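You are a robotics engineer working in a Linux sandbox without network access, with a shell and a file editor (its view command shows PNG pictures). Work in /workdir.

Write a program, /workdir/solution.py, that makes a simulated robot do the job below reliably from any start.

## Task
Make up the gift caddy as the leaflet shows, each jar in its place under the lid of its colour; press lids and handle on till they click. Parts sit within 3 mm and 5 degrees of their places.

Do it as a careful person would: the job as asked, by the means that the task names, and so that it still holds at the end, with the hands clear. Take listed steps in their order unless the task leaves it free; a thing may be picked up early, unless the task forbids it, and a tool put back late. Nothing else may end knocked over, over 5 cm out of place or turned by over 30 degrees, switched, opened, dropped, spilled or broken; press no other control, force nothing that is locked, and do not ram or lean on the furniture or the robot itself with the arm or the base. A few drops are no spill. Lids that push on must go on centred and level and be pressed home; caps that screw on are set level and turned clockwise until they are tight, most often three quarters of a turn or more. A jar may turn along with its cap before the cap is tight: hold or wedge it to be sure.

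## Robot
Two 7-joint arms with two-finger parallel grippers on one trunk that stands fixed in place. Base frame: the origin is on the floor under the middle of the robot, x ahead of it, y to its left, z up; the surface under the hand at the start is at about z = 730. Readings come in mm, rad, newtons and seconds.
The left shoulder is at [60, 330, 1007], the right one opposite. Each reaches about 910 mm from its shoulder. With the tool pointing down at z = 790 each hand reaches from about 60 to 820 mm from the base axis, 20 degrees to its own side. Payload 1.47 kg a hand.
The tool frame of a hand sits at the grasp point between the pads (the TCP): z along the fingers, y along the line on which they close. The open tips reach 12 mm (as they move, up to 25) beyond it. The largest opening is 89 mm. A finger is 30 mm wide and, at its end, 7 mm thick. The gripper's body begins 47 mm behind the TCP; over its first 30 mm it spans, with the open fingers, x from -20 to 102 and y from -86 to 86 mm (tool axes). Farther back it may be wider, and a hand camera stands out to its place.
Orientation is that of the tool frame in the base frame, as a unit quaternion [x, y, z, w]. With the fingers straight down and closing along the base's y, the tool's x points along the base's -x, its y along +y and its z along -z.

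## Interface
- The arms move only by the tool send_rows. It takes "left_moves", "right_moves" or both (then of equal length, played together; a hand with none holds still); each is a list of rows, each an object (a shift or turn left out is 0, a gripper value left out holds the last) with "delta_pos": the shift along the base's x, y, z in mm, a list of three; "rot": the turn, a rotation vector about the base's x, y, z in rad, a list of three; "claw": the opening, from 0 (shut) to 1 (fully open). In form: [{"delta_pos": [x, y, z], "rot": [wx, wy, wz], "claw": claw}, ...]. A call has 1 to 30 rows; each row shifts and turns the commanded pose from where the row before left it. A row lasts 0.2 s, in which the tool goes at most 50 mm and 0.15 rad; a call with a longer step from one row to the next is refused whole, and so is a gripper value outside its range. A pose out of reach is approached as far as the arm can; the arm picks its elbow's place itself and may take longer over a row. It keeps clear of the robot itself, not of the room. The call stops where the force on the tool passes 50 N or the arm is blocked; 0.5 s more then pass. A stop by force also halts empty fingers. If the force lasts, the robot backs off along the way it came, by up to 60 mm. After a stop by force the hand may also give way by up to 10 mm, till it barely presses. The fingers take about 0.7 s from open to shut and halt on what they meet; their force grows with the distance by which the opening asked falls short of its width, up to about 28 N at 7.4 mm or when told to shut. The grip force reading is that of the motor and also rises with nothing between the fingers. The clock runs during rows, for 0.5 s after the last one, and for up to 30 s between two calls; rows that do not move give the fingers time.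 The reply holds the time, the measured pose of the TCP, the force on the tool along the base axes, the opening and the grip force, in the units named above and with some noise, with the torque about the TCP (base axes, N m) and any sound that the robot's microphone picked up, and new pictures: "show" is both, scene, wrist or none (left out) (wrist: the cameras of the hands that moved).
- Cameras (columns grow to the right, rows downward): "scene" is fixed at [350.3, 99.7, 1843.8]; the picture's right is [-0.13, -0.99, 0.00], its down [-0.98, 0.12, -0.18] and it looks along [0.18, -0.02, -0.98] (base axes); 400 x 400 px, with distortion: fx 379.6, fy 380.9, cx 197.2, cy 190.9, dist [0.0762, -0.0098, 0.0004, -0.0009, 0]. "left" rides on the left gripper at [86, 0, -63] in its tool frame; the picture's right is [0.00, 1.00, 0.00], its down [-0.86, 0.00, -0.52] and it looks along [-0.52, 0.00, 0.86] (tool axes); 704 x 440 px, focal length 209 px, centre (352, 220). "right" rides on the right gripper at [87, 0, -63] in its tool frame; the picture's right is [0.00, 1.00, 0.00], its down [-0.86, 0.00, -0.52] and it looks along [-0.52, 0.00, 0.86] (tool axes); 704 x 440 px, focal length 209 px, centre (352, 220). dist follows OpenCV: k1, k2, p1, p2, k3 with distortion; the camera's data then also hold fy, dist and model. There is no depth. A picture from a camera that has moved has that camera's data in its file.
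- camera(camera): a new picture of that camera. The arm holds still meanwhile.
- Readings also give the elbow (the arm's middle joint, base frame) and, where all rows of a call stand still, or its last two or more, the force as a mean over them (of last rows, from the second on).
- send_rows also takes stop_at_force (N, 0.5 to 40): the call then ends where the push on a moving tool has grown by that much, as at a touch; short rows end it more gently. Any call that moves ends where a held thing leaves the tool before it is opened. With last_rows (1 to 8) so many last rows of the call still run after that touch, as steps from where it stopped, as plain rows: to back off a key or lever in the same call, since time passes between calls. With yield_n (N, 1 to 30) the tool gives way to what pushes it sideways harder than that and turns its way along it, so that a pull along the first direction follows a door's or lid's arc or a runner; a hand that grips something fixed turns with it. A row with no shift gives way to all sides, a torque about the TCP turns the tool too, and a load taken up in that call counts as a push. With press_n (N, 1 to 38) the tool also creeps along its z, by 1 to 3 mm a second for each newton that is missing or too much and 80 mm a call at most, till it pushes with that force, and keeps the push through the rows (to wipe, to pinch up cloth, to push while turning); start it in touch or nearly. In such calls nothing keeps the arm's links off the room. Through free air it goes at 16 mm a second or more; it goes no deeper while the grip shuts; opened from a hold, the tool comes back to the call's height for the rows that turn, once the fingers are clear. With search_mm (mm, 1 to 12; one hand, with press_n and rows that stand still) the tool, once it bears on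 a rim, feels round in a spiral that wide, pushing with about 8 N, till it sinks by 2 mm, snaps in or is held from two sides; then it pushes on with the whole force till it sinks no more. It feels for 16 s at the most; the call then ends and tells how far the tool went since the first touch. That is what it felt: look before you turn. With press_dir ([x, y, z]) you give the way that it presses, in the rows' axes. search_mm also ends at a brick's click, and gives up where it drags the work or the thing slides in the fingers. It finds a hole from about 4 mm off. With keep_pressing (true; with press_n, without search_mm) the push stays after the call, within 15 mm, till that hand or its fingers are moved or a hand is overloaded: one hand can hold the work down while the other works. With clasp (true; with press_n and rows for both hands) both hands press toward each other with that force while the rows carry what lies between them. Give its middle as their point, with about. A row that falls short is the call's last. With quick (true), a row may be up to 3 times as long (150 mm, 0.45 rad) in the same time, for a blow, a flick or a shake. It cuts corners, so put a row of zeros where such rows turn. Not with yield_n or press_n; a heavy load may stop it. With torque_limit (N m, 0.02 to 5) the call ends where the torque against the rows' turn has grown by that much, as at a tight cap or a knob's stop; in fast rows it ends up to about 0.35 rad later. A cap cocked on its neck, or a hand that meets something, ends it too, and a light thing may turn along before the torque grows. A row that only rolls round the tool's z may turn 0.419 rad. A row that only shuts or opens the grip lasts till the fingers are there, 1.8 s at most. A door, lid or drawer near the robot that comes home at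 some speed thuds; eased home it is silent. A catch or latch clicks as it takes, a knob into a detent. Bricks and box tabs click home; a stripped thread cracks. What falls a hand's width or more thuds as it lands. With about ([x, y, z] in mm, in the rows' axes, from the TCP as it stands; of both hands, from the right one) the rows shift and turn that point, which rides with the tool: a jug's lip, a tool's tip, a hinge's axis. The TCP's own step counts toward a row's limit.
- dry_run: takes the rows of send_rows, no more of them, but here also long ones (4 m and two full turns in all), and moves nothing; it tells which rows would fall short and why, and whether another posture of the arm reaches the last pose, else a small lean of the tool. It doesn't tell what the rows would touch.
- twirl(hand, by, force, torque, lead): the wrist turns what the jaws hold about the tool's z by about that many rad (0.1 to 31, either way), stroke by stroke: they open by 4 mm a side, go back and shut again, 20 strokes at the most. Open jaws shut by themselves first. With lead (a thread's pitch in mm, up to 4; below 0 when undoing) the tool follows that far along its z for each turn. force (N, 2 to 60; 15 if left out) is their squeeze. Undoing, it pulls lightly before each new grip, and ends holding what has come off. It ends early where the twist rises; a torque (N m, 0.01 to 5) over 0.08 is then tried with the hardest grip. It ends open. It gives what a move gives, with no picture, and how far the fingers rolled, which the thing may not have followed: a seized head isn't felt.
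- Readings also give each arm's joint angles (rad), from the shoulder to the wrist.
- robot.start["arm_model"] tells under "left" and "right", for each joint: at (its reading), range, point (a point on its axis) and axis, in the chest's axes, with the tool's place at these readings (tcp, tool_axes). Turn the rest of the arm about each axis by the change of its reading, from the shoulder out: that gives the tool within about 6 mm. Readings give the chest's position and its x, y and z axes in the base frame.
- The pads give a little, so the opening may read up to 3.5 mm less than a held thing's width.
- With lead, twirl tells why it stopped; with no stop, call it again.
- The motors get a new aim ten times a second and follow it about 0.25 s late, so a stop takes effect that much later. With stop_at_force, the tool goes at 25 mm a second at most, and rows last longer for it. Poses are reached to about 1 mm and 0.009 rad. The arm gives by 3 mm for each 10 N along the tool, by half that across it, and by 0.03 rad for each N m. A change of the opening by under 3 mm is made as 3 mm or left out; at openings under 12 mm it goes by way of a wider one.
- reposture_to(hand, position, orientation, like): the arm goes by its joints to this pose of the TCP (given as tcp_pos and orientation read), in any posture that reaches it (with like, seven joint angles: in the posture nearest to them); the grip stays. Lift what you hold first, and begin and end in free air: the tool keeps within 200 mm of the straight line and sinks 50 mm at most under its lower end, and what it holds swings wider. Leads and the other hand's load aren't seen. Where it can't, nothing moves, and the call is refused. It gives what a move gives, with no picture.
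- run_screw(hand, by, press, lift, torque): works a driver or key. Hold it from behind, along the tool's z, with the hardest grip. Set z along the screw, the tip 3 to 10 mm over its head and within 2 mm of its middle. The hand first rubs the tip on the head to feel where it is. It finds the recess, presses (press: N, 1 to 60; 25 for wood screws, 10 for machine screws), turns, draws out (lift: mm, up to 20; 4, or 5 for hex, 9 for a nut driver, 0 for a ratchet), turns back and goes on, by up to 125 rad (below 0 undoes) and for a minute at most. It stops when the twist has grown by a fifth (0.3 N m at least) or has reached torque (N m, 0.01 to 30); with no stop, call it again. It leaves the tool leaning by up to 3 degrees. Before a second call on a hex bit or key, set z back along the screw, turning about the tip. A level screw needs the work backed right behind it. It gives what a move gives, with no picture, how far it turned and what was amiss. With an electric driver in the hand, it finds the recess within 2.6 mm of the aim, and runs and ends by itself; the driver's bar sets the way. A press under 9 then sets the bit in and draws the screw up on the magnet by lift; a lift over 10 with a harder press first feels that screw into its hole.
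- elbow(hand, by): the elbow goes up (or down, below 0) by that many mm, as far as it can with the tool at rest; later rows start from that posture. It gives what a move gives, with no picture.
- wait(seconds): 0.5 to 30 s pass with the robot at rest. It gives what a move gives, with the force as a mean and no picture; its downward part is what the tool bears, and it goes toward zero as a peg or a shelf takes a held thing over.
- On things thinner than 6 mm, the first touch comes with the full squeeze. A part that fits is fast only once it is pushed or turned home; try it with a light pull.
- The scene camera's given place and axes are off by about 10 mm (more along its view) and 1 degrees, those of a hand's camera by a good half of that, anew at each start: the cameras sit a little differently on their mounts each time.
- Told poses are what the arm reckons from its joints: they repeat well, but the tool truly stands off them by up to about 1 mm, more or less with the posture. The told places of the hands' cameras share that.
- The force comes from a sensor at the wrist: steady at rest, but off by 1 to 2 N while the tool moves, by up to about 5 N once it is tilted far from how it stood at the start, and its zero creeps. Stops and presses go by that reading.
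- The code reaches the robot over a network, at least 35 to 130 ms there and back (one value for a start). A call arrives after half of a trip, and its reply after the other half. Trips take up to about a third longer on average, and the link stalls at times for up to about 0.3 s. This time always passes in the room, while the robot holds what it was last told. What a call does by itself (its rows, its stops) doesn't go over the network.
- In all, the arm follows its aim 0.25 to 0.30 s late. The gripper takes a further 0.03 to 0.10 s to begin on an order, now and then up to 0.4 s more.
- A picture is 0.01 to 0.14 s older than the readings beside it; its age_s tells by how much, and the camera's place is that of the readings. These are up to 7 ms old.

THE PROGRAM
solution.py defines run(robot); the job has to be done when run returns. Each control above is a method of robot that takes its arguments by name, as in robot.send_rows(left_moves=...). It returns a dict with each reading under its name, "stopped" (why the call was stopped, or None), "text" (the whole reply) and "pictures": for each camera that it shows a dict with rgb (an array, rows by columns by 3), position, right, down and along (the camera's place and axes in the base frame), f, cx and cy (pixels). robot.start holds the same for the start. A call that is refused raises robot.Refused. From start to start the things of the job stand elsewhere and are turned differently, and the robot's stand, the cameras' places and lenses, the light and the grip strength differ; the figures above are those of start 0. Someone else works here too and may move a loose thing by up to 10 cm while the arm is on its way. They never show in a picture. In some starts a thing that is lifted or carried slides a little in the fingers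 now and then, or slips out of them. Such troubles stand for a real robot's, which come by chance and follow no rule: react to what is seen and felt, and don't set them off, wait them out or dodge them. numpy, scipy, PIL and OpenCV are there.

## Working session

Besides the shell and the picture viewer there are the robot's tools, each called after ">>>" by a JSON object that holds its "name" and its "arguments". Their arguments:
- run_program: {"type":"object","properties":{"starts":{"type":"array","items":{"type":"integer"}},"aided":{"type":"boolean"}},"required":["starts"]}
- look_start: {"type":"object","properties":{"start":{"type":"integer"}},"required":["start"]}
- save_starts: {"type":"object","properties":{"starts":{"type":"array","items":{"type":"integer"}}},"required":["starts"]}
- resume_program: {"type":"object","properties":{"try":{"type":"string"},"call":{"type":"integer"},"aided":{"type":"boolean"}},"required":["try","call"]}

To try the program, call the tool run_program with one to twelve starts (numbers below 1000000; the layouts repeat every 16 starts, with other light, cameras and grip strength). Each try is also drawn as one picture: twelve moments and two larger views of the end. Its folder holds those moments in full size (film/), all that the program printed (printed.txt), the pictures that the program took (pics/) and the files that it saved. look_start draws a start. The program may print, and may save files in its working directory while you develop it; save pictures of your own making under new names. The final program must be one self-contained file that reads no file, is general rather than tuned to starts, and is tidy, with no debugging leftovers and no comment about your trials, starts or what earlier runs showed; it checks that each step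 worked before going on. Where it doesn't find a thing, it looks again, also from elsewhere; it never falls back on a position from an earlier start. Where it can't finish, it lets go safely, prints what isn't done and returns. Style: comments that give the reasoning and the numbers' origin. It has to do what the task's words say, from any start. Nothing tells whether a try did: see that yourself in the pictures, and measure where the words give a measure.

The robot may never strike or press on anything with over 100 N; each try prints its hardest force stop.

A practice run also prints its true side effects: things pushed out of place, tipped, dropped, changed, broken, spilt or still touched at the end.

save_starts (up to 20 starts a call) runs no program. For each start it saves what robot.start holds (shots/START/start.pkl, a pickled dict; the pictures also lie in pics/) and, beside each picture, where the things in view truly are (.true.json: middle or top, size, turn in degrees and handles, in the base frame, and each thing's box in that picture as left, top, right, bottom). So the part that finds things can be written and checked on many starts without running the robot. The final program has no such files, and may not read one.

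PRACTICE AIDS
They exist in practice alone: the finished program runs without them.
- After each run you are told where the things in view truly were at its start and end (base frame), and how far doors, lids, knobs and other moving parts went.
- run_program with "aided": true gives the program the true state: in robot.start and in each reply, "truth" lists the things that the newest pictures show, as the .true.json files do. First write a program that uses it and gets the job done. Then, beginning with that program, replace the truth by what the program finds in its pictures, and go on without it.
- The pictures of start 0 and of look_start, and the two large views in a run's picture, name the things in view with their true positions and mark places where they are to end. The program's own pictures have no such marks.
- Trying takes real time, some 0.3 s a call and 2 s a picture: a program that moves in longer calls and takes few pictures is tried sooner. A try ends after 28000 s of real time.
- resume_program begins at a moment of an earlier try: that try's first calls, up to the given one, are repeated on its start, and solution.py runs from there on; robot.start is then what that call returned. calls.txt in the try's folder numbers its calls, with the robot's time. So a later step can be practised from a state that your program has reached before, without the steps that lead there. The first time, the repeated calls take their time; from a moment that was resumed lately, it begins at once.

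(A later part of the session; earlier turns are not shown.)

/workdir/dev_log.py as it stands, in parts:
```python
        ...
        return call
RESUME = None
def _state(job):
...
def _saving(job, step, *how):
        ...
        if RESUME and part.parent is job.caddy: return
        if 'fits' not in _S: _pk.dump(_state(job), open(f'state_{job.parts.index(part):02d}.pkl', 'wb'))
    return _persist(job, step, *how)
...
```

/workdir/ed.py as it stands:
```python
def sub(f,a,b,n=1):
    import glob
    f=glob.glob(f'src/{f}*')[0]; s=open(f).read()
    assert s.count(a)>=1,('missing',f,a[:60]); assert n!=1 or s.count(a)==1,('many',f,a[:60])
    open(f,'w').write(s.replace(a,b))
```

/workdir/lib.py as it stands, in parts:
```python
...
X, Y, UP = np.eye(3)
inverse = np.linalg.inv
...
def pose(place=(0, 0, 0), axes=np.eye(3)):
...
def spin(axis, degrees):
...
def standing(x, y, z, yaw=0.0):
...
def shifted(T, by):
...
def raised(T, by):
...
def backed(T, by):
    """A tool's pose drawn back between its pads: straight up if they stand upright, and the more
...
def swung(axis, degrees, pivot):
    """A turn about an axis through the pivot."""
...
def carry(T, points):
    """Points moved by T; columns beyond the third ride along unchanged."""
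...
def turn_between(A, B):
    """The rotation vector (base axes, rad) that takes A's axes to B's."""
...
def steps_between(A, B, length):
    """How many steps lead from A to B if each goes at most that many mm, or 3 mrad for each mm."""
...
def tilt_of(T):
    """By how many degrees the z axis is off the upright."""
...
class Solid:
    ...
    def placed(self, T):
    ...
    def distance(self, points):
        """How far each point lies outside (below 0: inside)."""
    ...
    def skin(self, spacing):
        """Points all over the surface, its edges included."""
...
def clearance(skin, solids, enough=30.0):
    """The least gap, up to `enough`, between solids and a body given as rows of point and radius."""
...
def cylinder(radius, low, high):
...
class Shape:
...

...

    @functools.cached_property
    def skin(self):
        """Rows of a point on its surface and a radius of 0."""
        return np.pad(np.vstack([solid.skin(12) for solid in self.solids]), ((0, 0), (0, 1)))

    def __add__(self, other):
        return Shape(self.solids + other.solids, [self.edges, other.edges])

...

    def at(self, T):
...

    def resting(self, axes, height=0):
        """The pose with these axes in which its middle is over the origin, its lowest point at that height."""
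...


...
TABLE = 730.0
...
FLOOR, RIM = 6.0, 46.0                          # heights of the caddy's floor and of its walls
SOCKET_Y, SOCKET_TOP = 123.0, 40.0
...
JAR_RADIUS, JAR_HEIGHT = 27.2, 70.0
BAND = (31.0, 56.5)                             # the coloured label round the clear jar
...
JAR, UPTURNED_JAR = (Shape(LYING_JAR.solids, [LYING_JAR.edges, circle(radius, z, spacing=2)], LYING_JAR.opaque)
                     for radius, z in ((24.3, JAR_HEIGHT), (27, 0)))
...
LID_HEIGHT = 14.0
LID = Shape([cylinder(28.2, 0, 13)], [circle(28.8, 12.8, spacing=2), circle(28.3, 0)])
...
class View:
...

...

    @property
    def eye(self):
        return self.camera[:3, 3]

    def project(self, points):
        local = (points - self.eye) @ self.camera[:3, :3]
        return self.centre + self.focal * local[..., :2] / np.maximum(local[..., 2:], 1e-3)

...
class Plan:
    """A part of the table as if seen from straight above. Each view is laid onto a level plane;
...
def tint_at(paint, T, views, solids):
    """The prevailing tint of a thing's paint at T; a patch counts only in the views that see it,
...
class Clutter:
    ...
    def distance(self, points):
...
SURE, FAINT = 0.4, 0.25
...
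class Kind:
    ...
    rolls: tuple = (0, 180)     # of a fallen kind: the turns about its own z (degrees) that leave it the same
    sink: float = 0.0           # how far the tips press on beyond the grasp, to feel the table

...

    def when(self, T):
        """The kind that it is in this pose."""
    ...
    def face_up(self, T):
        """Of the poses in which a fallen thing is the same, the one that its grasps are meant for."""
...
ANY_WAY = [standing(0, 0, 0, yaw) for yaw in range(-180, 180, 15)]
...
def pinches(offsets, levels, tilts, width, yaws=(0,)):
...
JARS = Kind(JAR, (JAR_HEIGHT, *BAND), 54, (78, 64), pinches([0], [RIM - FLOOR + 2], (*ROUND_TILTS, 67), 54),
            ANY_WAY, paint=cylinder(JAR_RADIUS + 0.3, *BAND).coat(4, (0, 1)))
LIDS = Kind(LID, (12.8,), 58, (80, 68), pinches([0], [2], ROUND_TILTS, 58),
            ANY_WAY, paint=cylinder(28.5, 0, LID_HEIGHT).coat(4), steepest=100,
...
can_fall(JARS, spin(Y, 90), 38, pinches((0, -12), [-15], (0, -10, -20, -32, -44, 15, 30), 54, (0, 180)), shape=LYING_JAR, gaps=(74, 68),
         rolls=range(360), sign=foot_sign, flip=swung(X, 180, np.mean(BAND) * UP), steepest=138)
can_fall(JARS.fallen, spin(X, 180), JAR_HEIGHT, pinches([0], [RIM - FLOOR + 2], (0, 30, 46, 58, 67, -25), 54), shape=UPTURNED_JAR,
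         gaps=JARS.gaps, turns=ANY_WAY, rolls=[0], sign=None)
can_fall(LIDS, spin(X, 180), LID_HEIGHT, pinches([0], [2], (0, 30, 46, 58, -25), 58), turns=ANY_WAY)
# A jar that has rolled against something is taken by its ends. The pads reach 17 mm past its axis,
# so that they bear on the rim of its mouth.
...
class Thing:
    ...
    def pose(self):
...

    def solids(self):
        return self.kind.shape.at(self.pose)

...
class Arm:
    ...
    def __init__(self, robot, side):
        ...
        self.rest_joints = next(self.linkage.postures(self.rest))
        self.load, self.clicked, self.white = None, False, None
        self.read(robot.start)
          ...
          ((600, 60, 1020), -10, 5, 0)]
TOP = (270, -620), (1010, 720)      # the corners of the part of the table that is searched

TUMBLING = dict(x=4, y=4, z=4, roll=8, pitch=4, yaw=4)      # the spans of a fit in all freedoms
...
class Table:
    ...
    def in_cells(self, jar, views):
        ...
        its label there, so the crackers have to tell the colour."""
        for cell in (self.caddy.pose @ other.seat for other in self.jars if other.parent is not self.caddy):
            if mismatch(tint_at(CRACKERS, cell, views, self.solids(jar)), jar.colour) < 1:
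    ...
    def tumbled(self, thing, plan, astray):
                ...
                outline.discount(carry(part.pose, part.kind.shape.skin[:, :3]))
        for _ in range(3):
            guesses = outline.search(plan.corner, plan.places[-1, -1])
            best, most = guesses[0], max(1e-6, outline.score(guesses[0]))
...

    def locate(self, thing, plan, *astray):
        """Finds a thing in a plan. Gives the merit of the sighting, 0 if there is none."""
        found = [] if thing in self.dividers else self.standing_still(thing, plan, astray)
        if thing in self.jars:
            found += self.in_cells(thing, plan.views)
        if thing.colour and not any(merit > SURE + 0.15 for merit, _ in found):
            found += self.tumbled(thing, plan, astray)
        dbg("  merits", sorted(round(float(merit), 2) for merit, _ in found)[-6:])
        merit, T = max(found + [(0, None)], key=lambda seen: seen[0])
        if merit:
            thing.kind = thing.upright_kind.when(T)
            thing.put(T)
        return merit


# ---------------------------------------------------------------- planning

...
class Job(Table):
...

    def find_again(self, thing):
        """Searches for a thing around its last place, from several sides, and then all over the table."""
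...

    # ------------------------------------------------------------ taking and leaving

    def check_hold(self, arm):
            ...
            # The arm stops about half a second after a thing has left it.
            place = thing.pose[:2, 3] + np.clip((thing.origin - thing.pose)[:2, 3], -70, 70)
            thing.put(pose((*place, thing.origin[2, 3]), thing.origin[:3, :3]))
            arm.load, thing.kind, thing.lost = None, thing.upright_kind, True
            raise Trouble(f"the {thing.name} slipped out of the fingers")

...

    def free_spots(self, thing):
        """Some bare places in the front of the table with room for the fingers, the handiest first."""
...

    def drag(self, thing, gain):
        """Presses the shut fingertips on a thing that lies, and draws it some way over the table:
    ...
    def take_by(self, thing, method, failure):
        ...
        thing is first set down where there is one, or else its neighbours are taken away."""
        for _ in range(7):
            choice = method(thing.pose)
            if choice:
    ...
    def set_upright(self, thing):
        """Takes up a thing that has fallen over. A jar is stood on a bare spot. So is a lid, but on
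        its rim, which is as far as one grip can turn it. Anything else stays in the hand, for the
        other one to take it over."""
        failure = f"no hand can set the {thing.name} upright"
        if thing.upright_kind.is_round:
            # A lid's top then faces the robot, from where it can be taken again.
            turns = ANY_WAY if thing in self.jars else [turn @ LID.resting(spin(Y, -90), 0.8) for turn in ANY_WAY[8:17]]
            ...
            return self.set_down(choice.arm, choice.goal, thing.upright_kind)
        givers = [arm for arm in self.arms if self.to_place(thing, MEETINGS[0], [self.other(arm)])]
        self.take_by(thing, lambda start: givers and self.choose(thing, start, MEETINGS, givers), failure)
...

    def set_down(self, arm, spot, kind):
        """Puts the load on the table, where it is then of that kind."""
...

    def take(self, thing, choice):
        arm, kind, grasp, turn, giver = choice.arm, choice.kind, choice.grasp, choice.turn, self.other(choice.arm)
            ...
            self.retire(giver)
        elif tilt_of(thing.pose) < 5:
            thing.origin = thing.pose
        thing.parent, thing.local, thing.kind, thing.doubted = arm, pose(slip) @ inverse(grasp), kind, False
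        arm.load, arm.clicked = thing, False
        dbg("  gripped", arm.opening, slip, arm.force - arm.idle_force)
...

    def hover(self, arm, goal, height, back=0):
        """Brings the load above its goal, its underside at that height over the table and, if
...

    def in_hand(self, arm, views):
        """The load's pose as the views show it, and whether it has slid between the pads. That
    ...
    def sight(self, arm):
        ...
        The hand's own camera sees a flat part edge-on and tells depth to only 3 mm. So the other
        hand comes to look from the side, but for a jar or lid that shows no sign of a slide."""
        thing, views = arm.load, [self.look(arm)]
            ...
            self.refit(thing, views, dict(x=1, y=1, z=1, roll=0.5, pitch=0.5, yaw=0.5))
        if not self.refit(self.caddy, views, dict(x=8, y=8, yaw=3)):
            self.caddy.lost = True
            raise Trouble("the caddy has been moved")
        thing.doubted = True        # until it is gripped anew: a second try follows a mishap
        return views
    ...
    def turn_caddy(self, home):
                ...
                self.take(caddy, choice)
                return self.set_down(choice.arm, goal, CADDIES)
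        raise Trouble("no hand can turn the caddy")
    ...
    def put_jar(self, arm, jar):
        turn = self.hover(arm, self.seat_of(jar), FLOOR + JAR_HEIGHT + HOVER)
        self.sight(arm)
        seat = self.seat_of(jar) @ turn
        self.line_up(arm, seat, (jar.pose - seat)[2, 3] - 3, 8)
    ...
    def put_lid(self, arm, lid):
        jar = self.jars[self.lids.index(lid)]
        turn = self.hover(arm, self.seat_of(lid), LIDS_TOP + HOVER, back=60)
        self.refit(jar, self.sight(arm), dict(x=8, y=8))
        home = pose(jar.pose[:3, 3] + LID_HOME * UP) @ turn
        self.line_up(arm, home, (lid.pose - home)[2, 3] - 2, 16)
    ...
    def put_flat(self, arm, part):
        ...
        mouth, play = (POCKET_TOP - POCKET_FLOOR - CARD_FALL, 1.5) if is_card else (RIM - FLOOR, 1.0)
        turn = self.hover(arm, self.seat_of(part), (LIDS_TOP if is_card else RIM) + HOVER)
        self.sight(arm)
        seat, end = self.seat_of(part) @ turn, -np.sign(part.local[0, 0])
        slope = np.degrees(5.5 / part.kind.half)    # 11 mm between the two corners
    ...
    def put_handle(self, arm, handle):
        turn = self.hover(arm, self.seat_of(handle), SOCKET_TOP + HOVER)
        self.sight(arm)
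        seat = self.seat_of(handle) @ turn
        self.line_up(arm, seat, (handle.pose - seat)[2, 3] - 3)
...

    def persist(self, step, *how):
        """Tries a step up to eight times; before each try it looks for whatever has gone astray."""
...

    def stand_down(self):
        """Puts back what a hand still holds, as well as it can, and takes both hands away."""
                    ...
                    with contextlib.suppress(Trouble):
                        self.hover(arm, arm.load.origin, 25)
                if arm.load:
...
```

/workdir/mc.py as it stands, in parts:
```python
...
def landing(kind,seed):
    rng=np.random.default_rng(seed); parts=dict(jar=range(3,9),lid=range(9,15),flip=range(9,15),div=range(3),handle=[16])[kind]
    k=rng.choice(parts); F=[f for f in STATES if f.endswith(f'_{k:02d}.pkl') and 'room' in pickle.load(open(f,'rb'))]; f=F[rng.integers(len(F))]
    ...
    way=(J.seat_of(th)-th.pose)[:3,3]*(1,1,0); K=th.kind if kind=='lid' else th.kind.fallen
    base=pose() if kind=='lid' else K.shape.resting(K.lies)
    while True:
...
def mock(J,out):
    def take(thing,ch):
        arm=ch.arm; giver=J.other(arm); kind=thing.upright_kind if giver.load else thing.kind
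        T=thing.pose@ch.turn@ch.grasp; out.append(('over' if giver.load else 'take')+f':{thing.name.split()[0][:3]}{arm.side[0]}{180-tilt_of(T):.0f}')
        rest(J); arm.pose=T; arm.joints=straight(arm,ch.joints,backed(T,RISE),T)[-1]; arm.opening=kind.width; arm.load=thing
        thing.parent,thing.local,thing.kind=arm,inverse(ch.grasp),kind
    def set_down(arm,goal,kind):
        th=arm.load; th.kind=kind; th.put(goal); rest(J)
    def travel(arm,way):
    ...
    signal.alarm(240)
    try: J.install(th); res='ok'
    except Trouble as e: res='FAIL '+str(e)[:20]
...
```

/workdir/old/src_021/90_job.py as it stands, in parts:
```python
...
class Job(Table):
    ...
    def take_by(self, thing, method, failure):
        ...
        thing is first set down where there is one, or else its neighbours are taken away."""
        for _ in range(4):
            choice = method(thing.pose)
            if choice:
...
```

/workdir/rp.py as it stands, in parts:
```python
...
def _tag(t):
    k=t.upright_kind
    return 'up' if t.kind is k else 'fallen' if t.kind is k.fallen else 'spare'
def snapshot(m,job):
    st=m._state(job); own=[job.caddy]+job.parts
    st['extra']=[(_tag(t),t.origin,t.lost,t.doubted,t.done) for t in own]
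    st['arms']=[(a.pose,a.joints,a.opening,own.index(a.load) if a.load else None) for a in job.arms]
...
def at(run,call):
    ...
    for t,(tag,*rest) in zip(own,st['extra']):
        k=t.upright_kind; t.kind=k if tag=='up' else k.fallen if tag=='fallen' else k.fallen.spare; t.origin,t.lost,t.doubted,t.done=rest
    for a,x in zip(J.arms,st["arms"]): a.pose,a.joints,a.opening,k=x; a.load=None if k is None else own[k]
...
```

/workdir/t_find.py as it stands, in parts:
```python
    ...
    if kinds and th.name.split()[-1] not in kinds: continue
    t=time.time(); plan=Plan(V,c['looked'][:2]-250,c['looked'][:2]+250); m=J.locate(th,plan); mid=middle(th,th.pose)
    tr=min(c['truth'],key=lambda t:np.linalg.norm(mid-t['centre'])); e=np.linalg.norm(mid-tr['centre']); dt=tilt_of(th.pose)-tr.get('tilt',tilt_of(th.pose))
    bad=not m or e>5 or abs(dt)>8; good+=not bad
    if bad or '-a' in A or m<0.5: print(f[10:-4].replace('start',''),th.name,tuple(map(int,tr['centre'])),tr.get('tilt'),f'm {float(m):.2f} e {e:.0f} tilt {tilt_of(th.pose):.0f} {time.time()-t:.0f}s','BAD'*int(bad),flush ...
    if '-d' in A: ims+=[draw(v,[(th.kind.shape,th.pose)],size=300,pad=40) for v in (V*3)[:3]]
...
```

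View /workdir/v/a.png

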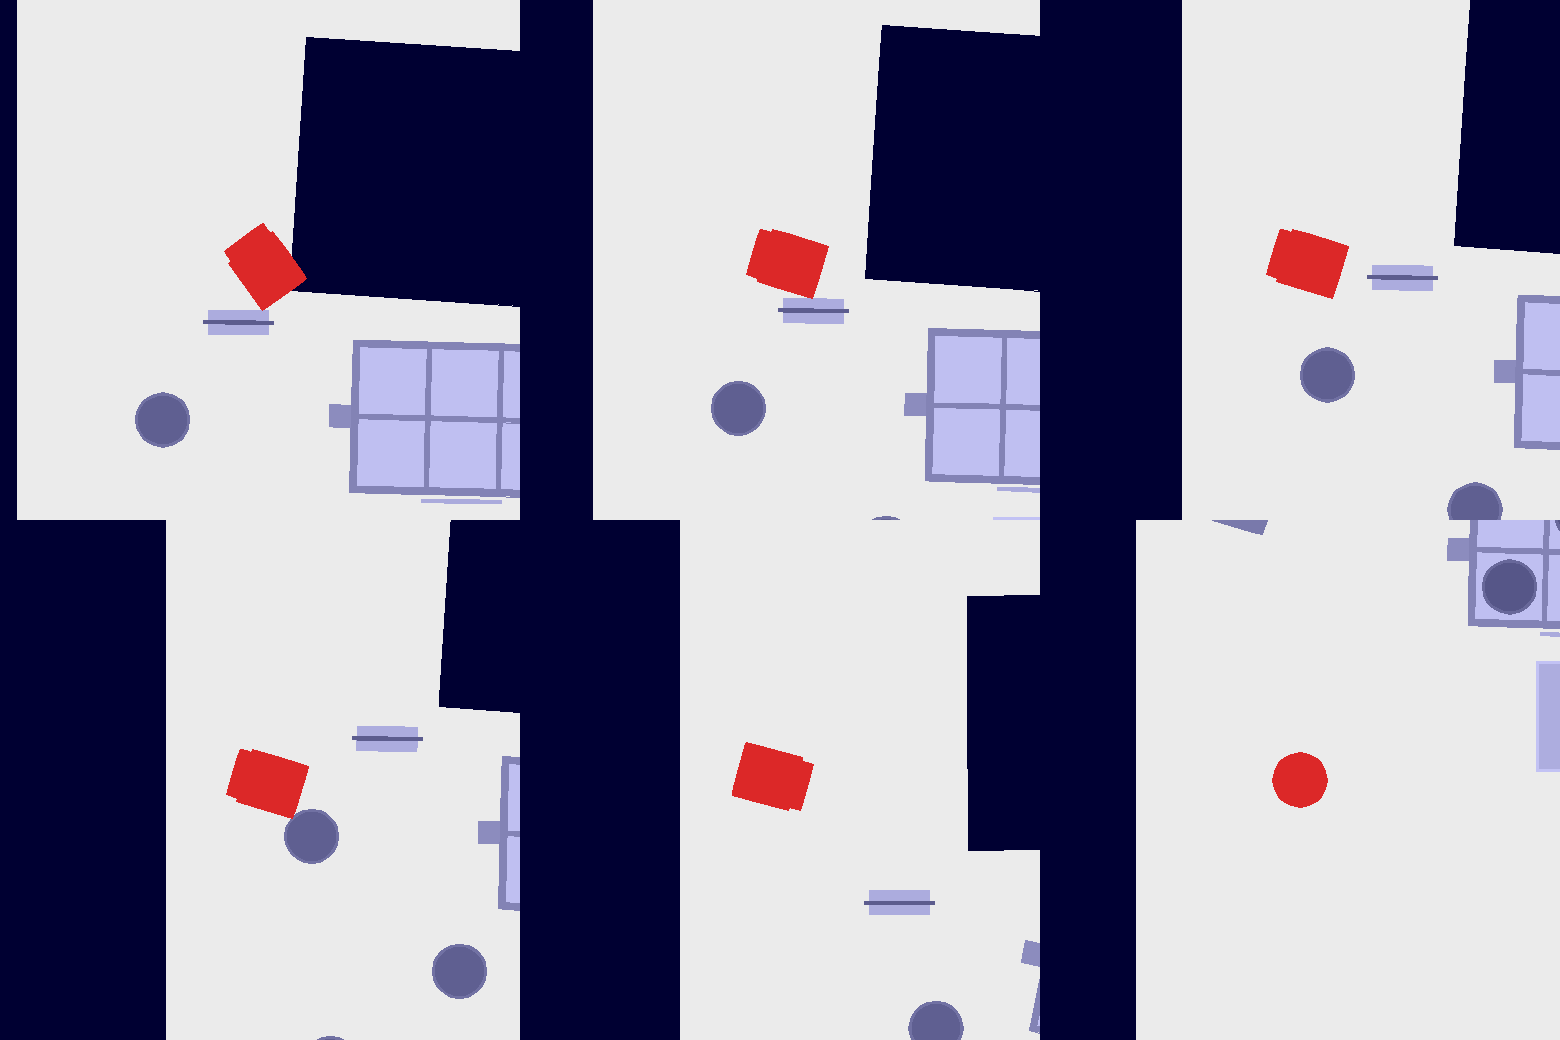

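```bash
cd /workdir && cat > tmp/e5.py <<'E'
from ed import sub
import re
def between(f,a,b,new):
    import glob
    f=glob.glob(f'src/{f}*')[0]; s=open(f).read(); i=s.index(a); j=s.index(b,i) if b else len(s)
    open(f,'w').write(s[:i]+new+s[j:])
between('75','    def locate(',None,'''    def locate(self, thing, plan, *astray):
        """The best sighting of a thing in a plan, in a list that is empty if there is none."""
        def weighed(merit, T):
            # Crackers show edges everywhere, but their saturation is about 0.3, a label's 0.5 and more.
            label = tint_at(JARS.paint, T, plan.views, JAR.at(T) + self.solids(thing)) if thing in self.jars else 1
            return merit * min(1, abs(label) / 0.5), T

        found = [] if thing in self.dividers else self.standing_still(thing, plan, astray)
        if thing in self.jars:
            found += self.in_cells(thing, plan.views)
        if thing.colour and not any(weighed(*seen)[0] > SURE + 0.15 for seen in found):
            found += self.tumbled(thing, plan, astray)
        found = sorted(itertools.starmap(weighed, found), key=lambda seen: seen[0])
        dbg("  merits", thing.name, [round(float(merit), 2) for merit, _ in found[-5:]], truth=(thing, found[-1][1]) if found else None)
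        return [(merit, T) for merit, T in found[-1:] if merit > 0]
''')
sub('75','''TOP = (270, -620), (1010, 720)      # the corners of the part of the table that is searched
''','''TOP = (270, -620), (1010, 720)      # the corners of the part of the table where the kit is laid out
WHOLE_TOP = (190, -620), (1010, 720)    # a jar can roll right up to the front edge
''')
sub('30','''    def __add__(self, other):''','''    @functools.cached_property
    def middle(self):
        return self.skin[:, :3].mean(axis=0)

    def __add__(self, other):''')
sub('65','''    def solids(self):
        return self.kind.shape.at(self.pose)''','''    def lay(self, T):
        """It rests by itself in this pose, which also tells its kind."""
        self.kind, self.lost = self.upright_kind.when(T), False
        self.put(self.kind.face_up(T))

    def solids(self):
        return self.kind.shape.at(self.pose)''')
sub('65','''    sink: float = 0.0 ''','''    righted: list = ()          # of a fallen round kind: the poses on the table to which one grip can turn it
    sink: float = 0.0 ''')
sub('65','''    def when(self, T):''','''    @property
    def rests(self):
        """Some poses in which it can be set on the table as it is."""
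        rest = pose() if self.lies is None else self.shape.resting(self.lies)
        return [rest] if self.is_round else [turn @ rest for turn in ANY_WAY[::3] if self.lies is not None]

    def when(self, T):''')
sub('65','''rolls=range(360), sign=foot_sign, flip=swung(X, 180, np.mean(BAND) * UP), steepest=138)
''','''rolls=range(360), sign=foot_sign, flip=swung(X, 180, np.mean(BAND) * UP), steepest=138, righted=ANY_WAY)
# What is upside down is first set on its side. A lid's top then faces the robot, from where it can be taken again.
''')
sub('65','''gaps=JARS.gaps, turns=ANY_WAY, rolls=[0], sign=None)
can_fall(LIDS, spin(X, 180), LID_HEIGHT, pinches([0], [2], (0, 30, 46, 58, -25), 58), turns=ANY_WAY)
''','''gaps=JARS.gaps, turns=ANY_WAY, rolls=[0], sign=None, righted=JARS.fallen.rests)
can_fall(LIDS, spin(X, 180), LID_HEIGHT, pinches([0], [2], (0, 30, 46, 58, -25), 58), turns=ANY_WAY,
         righted=[turn @ LID.resting(spin(Y, -90), 0.8) for turn in ANY_WAY[8:17]])
''')
between('90','    def find_again(','    # ------------------------------------------------------------ taking','''    def lookouts(self, place):
        """The hands that are free to look at a place, the nearer one first."""
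        return sorted((arm for arm in self.arms if not arm.load), key=lambda arm: np.linalg.norm(place - arm.linkage.shoulder))

    def tour(self, arm, stops):
        """The views from some stops, each a list of poses to choose from."""
        if not self.other(arm).load:
            self.retire(self.other(arm))
        return [view for poses in stops for view in self.visit(arm, poses)]

    def search_at(self, thing, T, looks=2):
        """The sightings of a thing from three sides of where it is thought to be. One that lies off
        to the side counts half, and is followed up."""
        place = carry(T, thing.kind.shape.middle)
        arm = self.lookouts(place)[0]
        views = self.tour(arm, [outlooks(arm, place, aside) for aside in (0, -50, 50)])
        if not views:
            return []
        plan = Plan(views, place[:2] - 250, place[:2] + 250)
        # What falls may have pushed its neighbours away.
        for part in self.jars + self.lids:
            if (part is not thing and not part.parent and np.linalg.norm(part.pose[:3, 3] - place) < 220
                    and self.fitted(part, views, dict(x=4, y=4))[1] < FAINT):
                for merit, moved in self.locate(part, plan, thing):
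                    if merit > SURE:
                        part.lay(moved)
        found = self.locate(thing, plan)
        for merit, T in found:
            if looks > 1 and np.linalg.norm((carry(T, thing.kind.shape.middle) - place)[:2]) > 40:
                return [(merit / 2, T)] + self.search_at(thing, T, looks - 1)
        return found

    def find_again(self, thing):
        """Searches for a thing at its last place; while it shows at best faintly, also all over the table."""
        dbg("find again", thing.name)
        found = self.search_at(thing, thing.pose)
        for arm in self.lookouts(thing.pose[:3, 3]):
            if not any(merit > SURE for merit, _ in found):
                views = self.tour(arm, [[T] for T in overviews(arm)])
                for merit, T in self.locate(thing, Plan(views, *WHOLE_TOP)) if views else ():
                    found += [(merit / 2, T)] + self.search_at(thing, T)
        if not found:
            raise Trouble(f"can't find the {thing.name}")
        thing.lay(max(found, key=lambda seen: seen[0])[1])
        dbg("found", thing.name, round(tilt_of(thing.pose)), thing.pose[:3, 3].round(), truth=(thing, thing.pose))

''')
between('90','    def free_spots(','    def drag(','''    def free_spots(self, thing, rests, count):
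        """A thing's poses on some bare places with room for the fingers, the handiest first."""
        spots = np.array(list(itertools.product(range(400, 701, 30), range(-270, 391, 30), [TABLE + 8])))
        room = np.min([solid.distance(spots) for solid in self.solids(thing) + self.ground[:1]], axis=0)
        # Half way to the caddy both arms are likely to reach it.
        aim = (thing.pose + 2 * self.caddy.pose)[:3, 3] / 3 * (0.75, 1, 1)
        spots = sorted(spots[room > max(62, thing.kind.half + 10)], key=lambda spot: np.linalg.norm(spot - aim))
        return [standing(x, y, TABLE) @ rest for x, y, _ in spots[:3 * count:3] for rest in rests]

    def move_aside(self, thing, suits):
        """Sets a loose thing down on a bare spot that suits; tells whether there was a way."""
        grips = [thing.kind, thing.kind.spare] * (not thing.parent)
        for goal, grip in itertools.product(self.free_spots(thing, thing.kind.rests, 10), filter(None, grips)):
            choice = self.choose(thing, thing.pose, [goal], kind=grip)
            if choice and suits(choice.goal):
                dbg("aside", thing.name)
                self.take(thing, choice)
                self.set_down(choice.arm, [choice.goal])
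                return True
        return False

''')
sub('90','for _ in range(7):\n            choice = method','for _ in range(16):\n            choice = method')
between('90','        if thing.upright_kind.is_round:\n            # A lid','        givers = ','''        if thing.kind.righted:
            choice = self.take_by(thing, lambda start: self.choose(thing, start, self.free_spots(thing, thing.kind.righted, 3)), failure)
            return self.set_down(choice.arm, [choice.goal])
''')
sub('90','''"""Takes up a thing that has fallen over. A jar is stood on a bare spot. So is a lid, but on
        its rim, which is as far as one grip can turn it. Anything else stays in the hand, for the
        other one to take it over."""''','''"""Takes up a thing that has fallen over. A jar or lid is set on a bare spot, turned as far as
        one grip can turn it. Anything else stays in the hand, for the other one to take it over."""''')
sub('90','''        for _ in range(3):
            if thing.kind is not thing.upright_kind and not thing.parent:''','''        for _ in range(4):
            if thing.kind is not thing.upright_kind and not thing.parent:''')
between('90','    def set_down(','    def take(','''    def set_down(self, arm, spots):
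        """Puts the load on the table, at the easiest of some spots."""
        thing = arm.load
        spot = self.hover(arm, spots, 30)
        if self.lower(arm, spot) > SLIDE:
            self.fixtures.append(cylinder(30, 0, SLIDE).placed(standing(*thing.pose[:2, 3], TABLE)))
            raise Trouble(f"something is in the way of the {thing.name}")
        self.let_go(arm, None)
        thing.lay(pose((*thing.pose[:2, 3], spot[2, 3]), spot[:3, :3]))
        thing.lost = not self.refit(thing, [self.look(arm)], dict(x=8, y=8, yaw=3))
        if thing.lost:
            self.find_again(thing)

''')
between('90','    def hover(','    def in_hand(','''    def hover(self, arm, goals, height, back=0):
        """Brings the load to that height above the easiest of some goals and, if wished, a little
        back so that it hides less. Gives that goal, turned as it suits the arm."""
        thing, obstacles = arm.load, self.obstacles(arm)
        grasp, kind = inverse(thing.local), thing.kind
        puts = easiest(arm, [goal @ turn for goal in goals for turn in kind.turns], grasp, kind.gaps[1], obstacles, 6 * len(goals), spare=0)
        for _, T in sorted(puts, key=lambda put: put[0] + np.linalg.norm(turn_between(thing.pose, put[1])) / 2)[:24]:
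            above = drawn_in(arm, shifted(T, height * UP - back * T[:3, 0]) @ grasp)
            way = clearance(carry(above, arm.skin()), obstacles) > 0 and self.way_to(arm, above, [T @ grasp])
            if way:
                self.travel(arm, way)
                return T
        raise Trouble(f"the {thing.name} can't be brought to its place")

    def bring(self, arm, clear_of, back=0):
        """Brings the load over its place, clear of things of that height, and looks. Gives the turn
        in which it is to go in, and the views."""
        seat = self.seat_of(arm.load)
        return inverse(seat) @ self.hover(arm, [seat], TABLE + clear_of + HOVER - seat[2, 3], back), self.sight(arm)

''')
sub('90','''        if not self.refit(self.caddy, views, dict(x=8, y=8, yaw=3)):
            self.caddy.lost = True
            raise Trouble("the caddy has been moved")
''','''        known, spans = self.caddy.pose, dict(x=8, y=8, yaw=3)
        if not self.refit(self.caddy, views, spans):
            # Either it has been moved, or the light is poor.
            self.find_again(self.caddy)
            if steps_between(known, self.caddy.pose, 10) > 1:
                raise Trouble("the caddy has been moved")
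            self.caddy.put(self.fitted(self.caddy, views, spans)[0])
''')
sub('90','self.set_down(choice.arm, goal, CADDIES)','self.set_down(choice.arm, [goal])')
sub('90','''        turn = self.hover(arm, self.seat_of(jar), FLOOR + JAR_HEIGHT + HOVER)
        self.sight(arm)
''','''        turn, _ = self.bring(arm, FLOOR + JAR_HEIGHT)
''')
sub('90','''        turn = self.hover(arm, self.seat_of(lid), LIDS_TOP + HOVER, back=60)
        self.refit(jar, self.sight(arm), dict(x=8, y=8))
''','''        turn, views = self.bring(arm, LIDS_TOP, back=60)
        self.refit(jar, views, dict(x=8, y=8))
''')
sub('90','''        turn = self.hover(arm, self.seat_of(part), (LIDS_TOP if is_card else RIM) + HOVER)
        self.sight(arm)
''','''        turn, _ = self.bring(arm, LIDS_TOP if is_card else RIM)
''')
sub('90','''        turn = self.hover(arm, self.seat_of(handle), SOCKET_TOP + HOVER)
        self.sight(arm)
''','''        turn, _ = self.bring(arm, SOCKET_TOP)
''')
sub('90','self.hover(arm, arm.load.origin, 25)','self.hover(arm, [arm.load.origin], 25)')
between('90','    def persist(','    def stand_down(','''    def regroup(self, keep):
        """Gets ready for another try. A jar or lid is set down, to be gripped anew, unless it is the
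        one to keep and has failed only once in this grip. Then all that has gone astray is looked for."""
        for arm in self.arms:
            thing = arm.load
            if thing and thing.kind.rests and thing is not self.caddy and thing.upright_kind.is_round:
                if thing not in keep or thing.kind.righted or arm.mishaps > 1:
                    rests = thing.kind.righted if thing.kind.righted and arm.mishaps < 2 else thing.kind.rests
                    self.set_down(arm, self.free_spots(thing, rests, 4))
        for thing in [self.caddy] + self.parts:
            if thing.lost:
                self.find_again(thing)

    def persist(self, step, *how):
        """Tries a step up to ten times."""
        for tries_left in range(9, -1, -1):
            try:
                self.regroup(how)
                return step(*how)
            except Trouble as trouble:
                dbg("TROUBLE", trouble)
                if not tries_left or isinstance(trouble, Impasse):
                    raise
                for arm in self.arms:
                    if arm.load:
                        arm.mishaps += 1
                        arm.move(raised(arm.pose, 25), step=10, guard=10)

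''')
sub('90','arm.load, arm.clicked = thing, False','arm.load, arm.clicked, arm.mishaps = thing, False, 0')
sub('70','self.load, self.clicked, self.white = None, False, None','''self.load, self.white = None, None
        self.clicked, self.mishaps = False, 0       # since it has gripped its load''')
E
PYTHONPATH=. python tmp/e5.py && grep -n "doubted" src/*
```

```text
src/65_things.py:138:        self.lost = self.doubted = self.done = False
src/90_job.py:325:        thing.parent, thing.local, thing.kind, thing.doubted = arm, pose(slip) @ inverse(grasp), kind, False
src/90_job.py:379:        if thing.doubted or not thing.kind.is_round or self.in_hand(arm, views)[1]:
src/90_job.py:382:            thing.put(T if has_slid or thing.doubted or not thing.kind.is_round else thing.pose, arm)
src/90_job.py:393:        thing.doubted = True        # until it is gripped anew: a second try follows a mishap
```

```bash
cd /workdir && cat >> ed.py <<'E'
def between(f,a,b,new):
    import glob
    f=glob.glob(f'src/{f}*')[0]; s=open(f).read(); i=s.index(a); j=s.index(b,i) if b else len(s)
    open(f,'w').write(s[:i]+new+s[j:])
E
cat > tmp/e5.py <<'E'
from ed import *
sub('65','self.lost = self.doubted = self.done = False','self.lost = self.done = False')
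sub('90','thing.parent, thing.local, thing.kind, thing.doubted = arm, pose(slip) @ inverse(grasp), kind, False','thing.parent, thing.local, thing.kind = arm, pose(slip) @ inverse(grasp), kind')
sub('90','''        if thing.doubted or not thing.kind.is_round or self.in_hand(arm, views)[1]:
''','''        doubted = arm.mishaps or not thing.kind.is_round
        if doubted or self.in_hand(arm, views)[1]:
''')
sub('90','has_slid or thing.doubted or not thing.kind.is_round else','has_slid or doubted else')
sub('90','''        thing.doubted = True        # until it is gripped anew: a second try follows a mishap
''','')
sub('90','''but for a jar or lid that shows no sign of a slide."""''','''but for a jar or lid that has had no mishap and shows no slide."""''')
sub('90','''        elif tilt_of(thing.pose) < 5:
            thing.origin''','''        else:
            thing.origin''')
sub('90','''            thing.put(pose((*place, thing.origin[2, 3]), thing.origin[:3, :3]))
            arm.load, thing.kind, thing.lost = None, thing.upright_kind, True
''','''            thing.lay(pose((*place, thing.origin[2, 3]), thing.origin[:3, :3]))
            arm.load, thing.lost = None, True
''')
sub('75','for other in self.jars if other.parent is not self.caddy):','for other in self.jars if other is jar or not other.done):')
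sub('90','''            if thing and thing.kind.rests and thing is not self.caddy and thing.upright_kind.is_round:
                if thing not in keep or thing.kind.righted or arm.mishaps > 1:
                    rests = thing.kind.righted if thing.kind.righted and arm.mishaps < 2 else thing.kind.rests
                    self.set_down(arm, self.free_spots(thing, rests, 4))
''','''            if thing and thing.upright_kind.is_round and (thing not in keep or thing.kind.righted or arm.mishaps > 1):
                self.set_down(arm, self.free_spots(thing, arm.mishaps < 2 and thing.kind.righted or thing.kind.rests, 4))
''')
sub('90','for goal, grip in itertools.product(self.free_spots(thing, thing.kind.rests, 10), filter(None, grips)):','for grip, goal in itertools.product(filter(None, grips), self.free_spots(thing, thing.kind.rests, 10)):')
E
PYTHONPATH=. python tmp/e5.py && python build.py && python - <<'E'
import re
s=open('/workdir/rp.py').read()
s=s.replace("t.lost,t.doubted,t.done) for","t.lost,0,t.done) for").replace("t.origin,t.lost,t.doubted,t.done=rest","t.origin,t.lost,_,t.done=rest")
s=s.replace("'fallen' if t.kind is k.fallen else 'spare'","'fallen' if t.kind is k.fallen else 'spare' if t.kind is k.fallen.spare else 'inv'").replace("k.fallen if tag=='fallen' else k.fallen.spare","k.fallen if tag=='fallen' else k.fallen.spare if tag=='spare' else k.fallen.fallen")
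open('/workdir/rp.py','w').write(s)
s=open('/workdir/t_find.py').read()
s=s.replace("m=J.locate(th,plan); mid","[j.__setattr__('done',bool(j.parent)) for j in J.jars]; m=0\n    for m,T in J.locate(th,plan): th.lay(T)\n    mid")
s=s.replace("'BAD'*int(bad)","'BAD'*int(bad),int(np.linalg.norm((mid-c['looked'])[:2]))")
open('/workdir/t_find.py','w').write(s)
s=open('/workdir/mc.py').read()
s=s.replace("""    def set_down(arm,goal,kind):
        th=arm.load; th.kind=kind; th.put(goal); rest(J)""","""    def set_down(arm,goals):
        th=arm.load; th.lay(J.hover(arm,goals,30)); rest(J)""")
s=s.replace("giver=J.other(arm); kind=thing.upright_kind if giver.load else thing.kind","giver=J.other(arm); kind=ch.kind")
s=s.replace("arm.opening=kind.width; arm.load=thing","arm.opening=kind.width; arm.load=thing; arm.mishaps=0\n        if not kind.is_round: arm.joints=straight(arm,arm.joints,T,backed(T,15))[-1]; arm.pose=backed(T,15)")
s=s.replace("dict(jar=range(3,9),","dict(jar=range(3,9),inv=range(3,9),cell=range(3,9),")
s=s.replace("    base=pose() if kind=='lid'","""    if kind=='inv': K=K.fallen
    if kind=='cell':
        o=rng.choice([j for j in J.jars if not j.parent]); T=J.caddy.pose@o.seat@pose((*rng.uniform(-6,6,2),0))
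        th.lay(T@swung(X,180,35*UP) if seed%2 else T); return J,th,f
    base=pose() if kind=='lid'""")
s=s.replace("try: J.install(th); res='ok'","J.regroup=lambda k,r=J.regroup: (out.append('|'),r(k))\n    try: J.persist(J.install,th); res='ok'")
open('/workdir/mc.py','w').write(s)
s=open('/workdir/dev_log.py').read()
s=s.replace("if 'fits' not in _S: _pk","if 'fits' not in _S and not NOSAVE: _pk").replace("RESUME = None","RESUME = None; NOSAVE = False")
open('/workdir/dev_log.py','w').write(s)
E
python build.py; sed -i 's/^V_=/lib.NOSAVE=True\nV_=/' mc.py; export OMP_NUM_THREADS=1; (timeout 560 python mc.py cell 0 24 > tmp/m0.txt 2>&1 & timeout 560 python mc.py inv 0 16 > tmp/m1.txt 2>&1; wait; cat tmp/m0.txt tmp/m1.txt)
```

```text
cell 0 [682  31] ok | 0s
cell 1 [660  64] ok | take:grel58 take:grer0 take:grel32 take:grel22 11s
cell 2 [666  63] ok | 0s
cell 3 [701  77] ok | take:blur58 take:blul32 take:blul8 6s
cell 4 [689  -1] ok | take:blul15 2s
cell 5 [681  80] ok | take:blul58 take:blur32 take:blul0 6s
cell 6 [700  90] ok | take:grer30 1s
cell 7 [691  38] ok | take:oral58 take:oral32 take:oral8 6s
cell 8 [698 134] ok | 0s
cell 9 [682  14] ok | take:grel58 take:grer32 take:grer30 6s
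cell 10 [702  71] ok | 0s
cell 11 [666  81] ok | take:redl58 take:redr0 take:redl32 take:redl8 8s
cell 12 [674   5] ok | take:pinl8 2s
cell 13 [685  14] ok | take:orar67 take:oral32 take:oral8 6s
cell 14 [684 159] ok | take:redl15 2s
cell 15 [695  17] ok | take:oral58 take:orar20 take:oral8 5s
cell 16 [675  63] ok | take:pinl8 2s
cell 17 [682  81] ok | take:blul58 take:blur32 take:blul0 6s
cell 18 [688  33] ok | 0s
cell 19 [695 103] ok | take:pinl58 take:pinl20 take:pinl0 6s
cell 20 [667  54] ok | 0s
cell 21 [752  38] ok | take:yelr58 take:yelr32 take:yell22 6s
cell 22 [658 -20] ok | take:blul8 3s
cell 23 [758   7] ok | take:redl58 take:redr20 take:redl22 6s
inv 0 [550 329] ok | take:oral25 take:oral32 take:oral8 6s
inv 1 [778 289] ok | take:grel67 take:grel10 take:grel32 take:grel22 9s
inv 2 [413 246] ok | take:oral25 take:oral0 take:oral32 take:oral0 13s
inv 3 [695 228] ok | take:blul58 take:blul0 take:blur32 take:blul8 7s
inv 4 [717 223] ok | take:blul58 take:blul0 take:blur32 take:blul8 10s
inv 5 [483 218] ok | take:blul25 take:blul32 take:blul0 6s
inv 6 [716 338] ok | take:grel58 take:grer20 take:grer30 6s
inv 7 [608 200] ok | take:oral25 take:oral32 take:oral8 6s
inv 8 [693 306] ok | take:blul58 take:blul0 take:blur32 take:blul0 9s
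inv 9 [642 338] ok | take:grel58 take:grer20 take:grer30 15s
inv 10 [661 239] ok | take:blul67 take:blul0 take:blul32 take:blul8 26s
inv 11 [861 355] ok | take:redl30 take:redr25 take:redl10 take:redl32 take:redl8 13s
inv 12 [662 225] ok | take:pinl58 take:pinl20 take:pinl32 take:pinl0 10s
inv 13 [586 271] ok | take:oral25 take:oral0 take:orar32 take:oral8 8s
inv 14 [754 341] ok | take:redl58 take:redr20 take:redl15 16s
inv 15 [613 215] ok | take:oral58 take:oral0 take:orar32 take:orar15 8s
```

```bash
cd /workdir && ls && wc -l src/* && cat build.py && cat x_cfg.py x_drop.py
```

```text
ba.py
build.py
cal.pkl
cal0.pkl
cases.py
common.py
dev_log.py
dv.py
ed.py
ev.py
exp.py
finds.py
kin.py
lib.py
logs.py
mc.py
mcd.py
mkcases.py
mkworlds.py
mkworlds2.py
old
ortho.py
pics
rp.py
runs
shots
show.py
solution.py
src
start0
survey_tmp.py
sv.py
t_bias.py
t_cal.py
t_col.py
t_find.py
t_fing.py
t_foot.py
t_id.py
t_inhand.py
t_loc.py
t_lying.py
t_map.py
t_plan.py
t_search.py
t_shape.py
t_shape2.py
t_show.py
t_slide.py
t_slips.py
t_tmp.py
t_tmp2.py
t_track.py
t_up.py
tl.py
tmp
tr.py
v
x_cfg.py
x_drop.py
    94 src/10_geometry.py
    81 src/20_kinematics.py
   157 src/30_solids.py
    87 src/35_kit.py
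    61 src/40_hand.py
   156 src/50_vision.py
    71 src/55_calibration.py
    63 src/60_search.py
   180 src/62_reading.py
   153 src/65_things.py
   149 src/70_arm.py
   254 src/75_table.py
   131 src/80_planning.py
   643 src/90_job.py
  2280 total
"""build.py [dev] [resume=RUN:PART] [extra.py ...] | final"""
import glob,sys,base64,zlib,pickle,ast
s=''.join(open(f).read() for f in sorted(glob.glob('src/*.py')))
open('lib.py','w').write(s+open('dev_log.py').read())
args=sys.argv[1:]
if 'final' in args:
    lines=s.split('\n'); kill=set()
    for node in ast.walk(ast.parse(s)):
        if isinstance(node,ast.Expr) and isinstance(node.value,ast.Call) and getattr(node.value.func,'id','')=='dbg':
            kill|=set(range(node.lineno-1,node.end_lineno))
    s='\n'.join(l for i,l in enumerate(lines) if i not in kill); assert 'dbg' not in s; compile(s,'s','exec')
    open('solution.py','w').write(s)
elif args:
    s+=open('dev_log.py').read()
    for a in args:
        if a.startswith('resume='):
            run,k=a[7:].split(':'); d=sorted(glob.glob(f'runs/{run}*'))[-1]; b=open(f'{d}/state_{int(k):02d}.pkl','rb').read()
            s+=f"RESUME = {base64.b64encode(zlib.compress(b))!r}\n"; print(d,'call',pickle.loads(b)['n'])
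        elif a.endswith('.py'): s+=open(a).read()
    open('solution.py','w').write(s)
DROP=('jar','lid'); ROWS=(3,8); ORDER=range(15)

# ---- DEV ONLY: let things fall on purpose, to practise the recovery
_send = Arm.send
_dropped = set()
_now = [None]
def _dropping(arm, rows, **o):
    t = arm.load
    if t and t is _now[0] and not o and len(rows) > 5 and t.name not in _dropped and any(k in t.name for k in DROP) and 'rot' in rows[0] and abs(t.pose[2, 3] - t.origin[2, 3]) < 20:
        _dropped.add(t.name)
        rng = np.random.default_rng(int(abs(arm.mount[:3, 3].sum()) * 1e4) + len(_dropped))
        k = int(rng.integers(*ROWS))
        rows = [dict(r) for r in rows[:k + 3]]; rows[min(k, len(rows) - 1)]['claw'] = min(1, (arm.opening + 25) / 89)
        _send(arm, rows); r = _send(arm, [dict(delta_pos=[0, 0, 0])] * 2)
        dbg('   DROPPED', t.name, k, arm.opening, loud=True); arm.stopped = 'dropped'; arm.opening = 0
        return r
    return _send(arm, rows, **o)
Arm.send = _dropping
def _practice(job):
    job.survey(); job.face_caddy()
    for k in ORDER:
        part = _now[0] = job.parts[k]
        if part.done or 9 <= k < 15 and not job.parts[k - 6].done: continue
        try: job.persist(job.install, part); dbg('RESULT ok', part.name)
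        except (Trouble, job.robot.Refused) as e:
            dbg('RESULT FAIL', part.name, e, loud=True); job.stand_down(); part.lost = False
            for p in job.parts: p.lost = False
    job.stand_down()
Job.run = _practice
```

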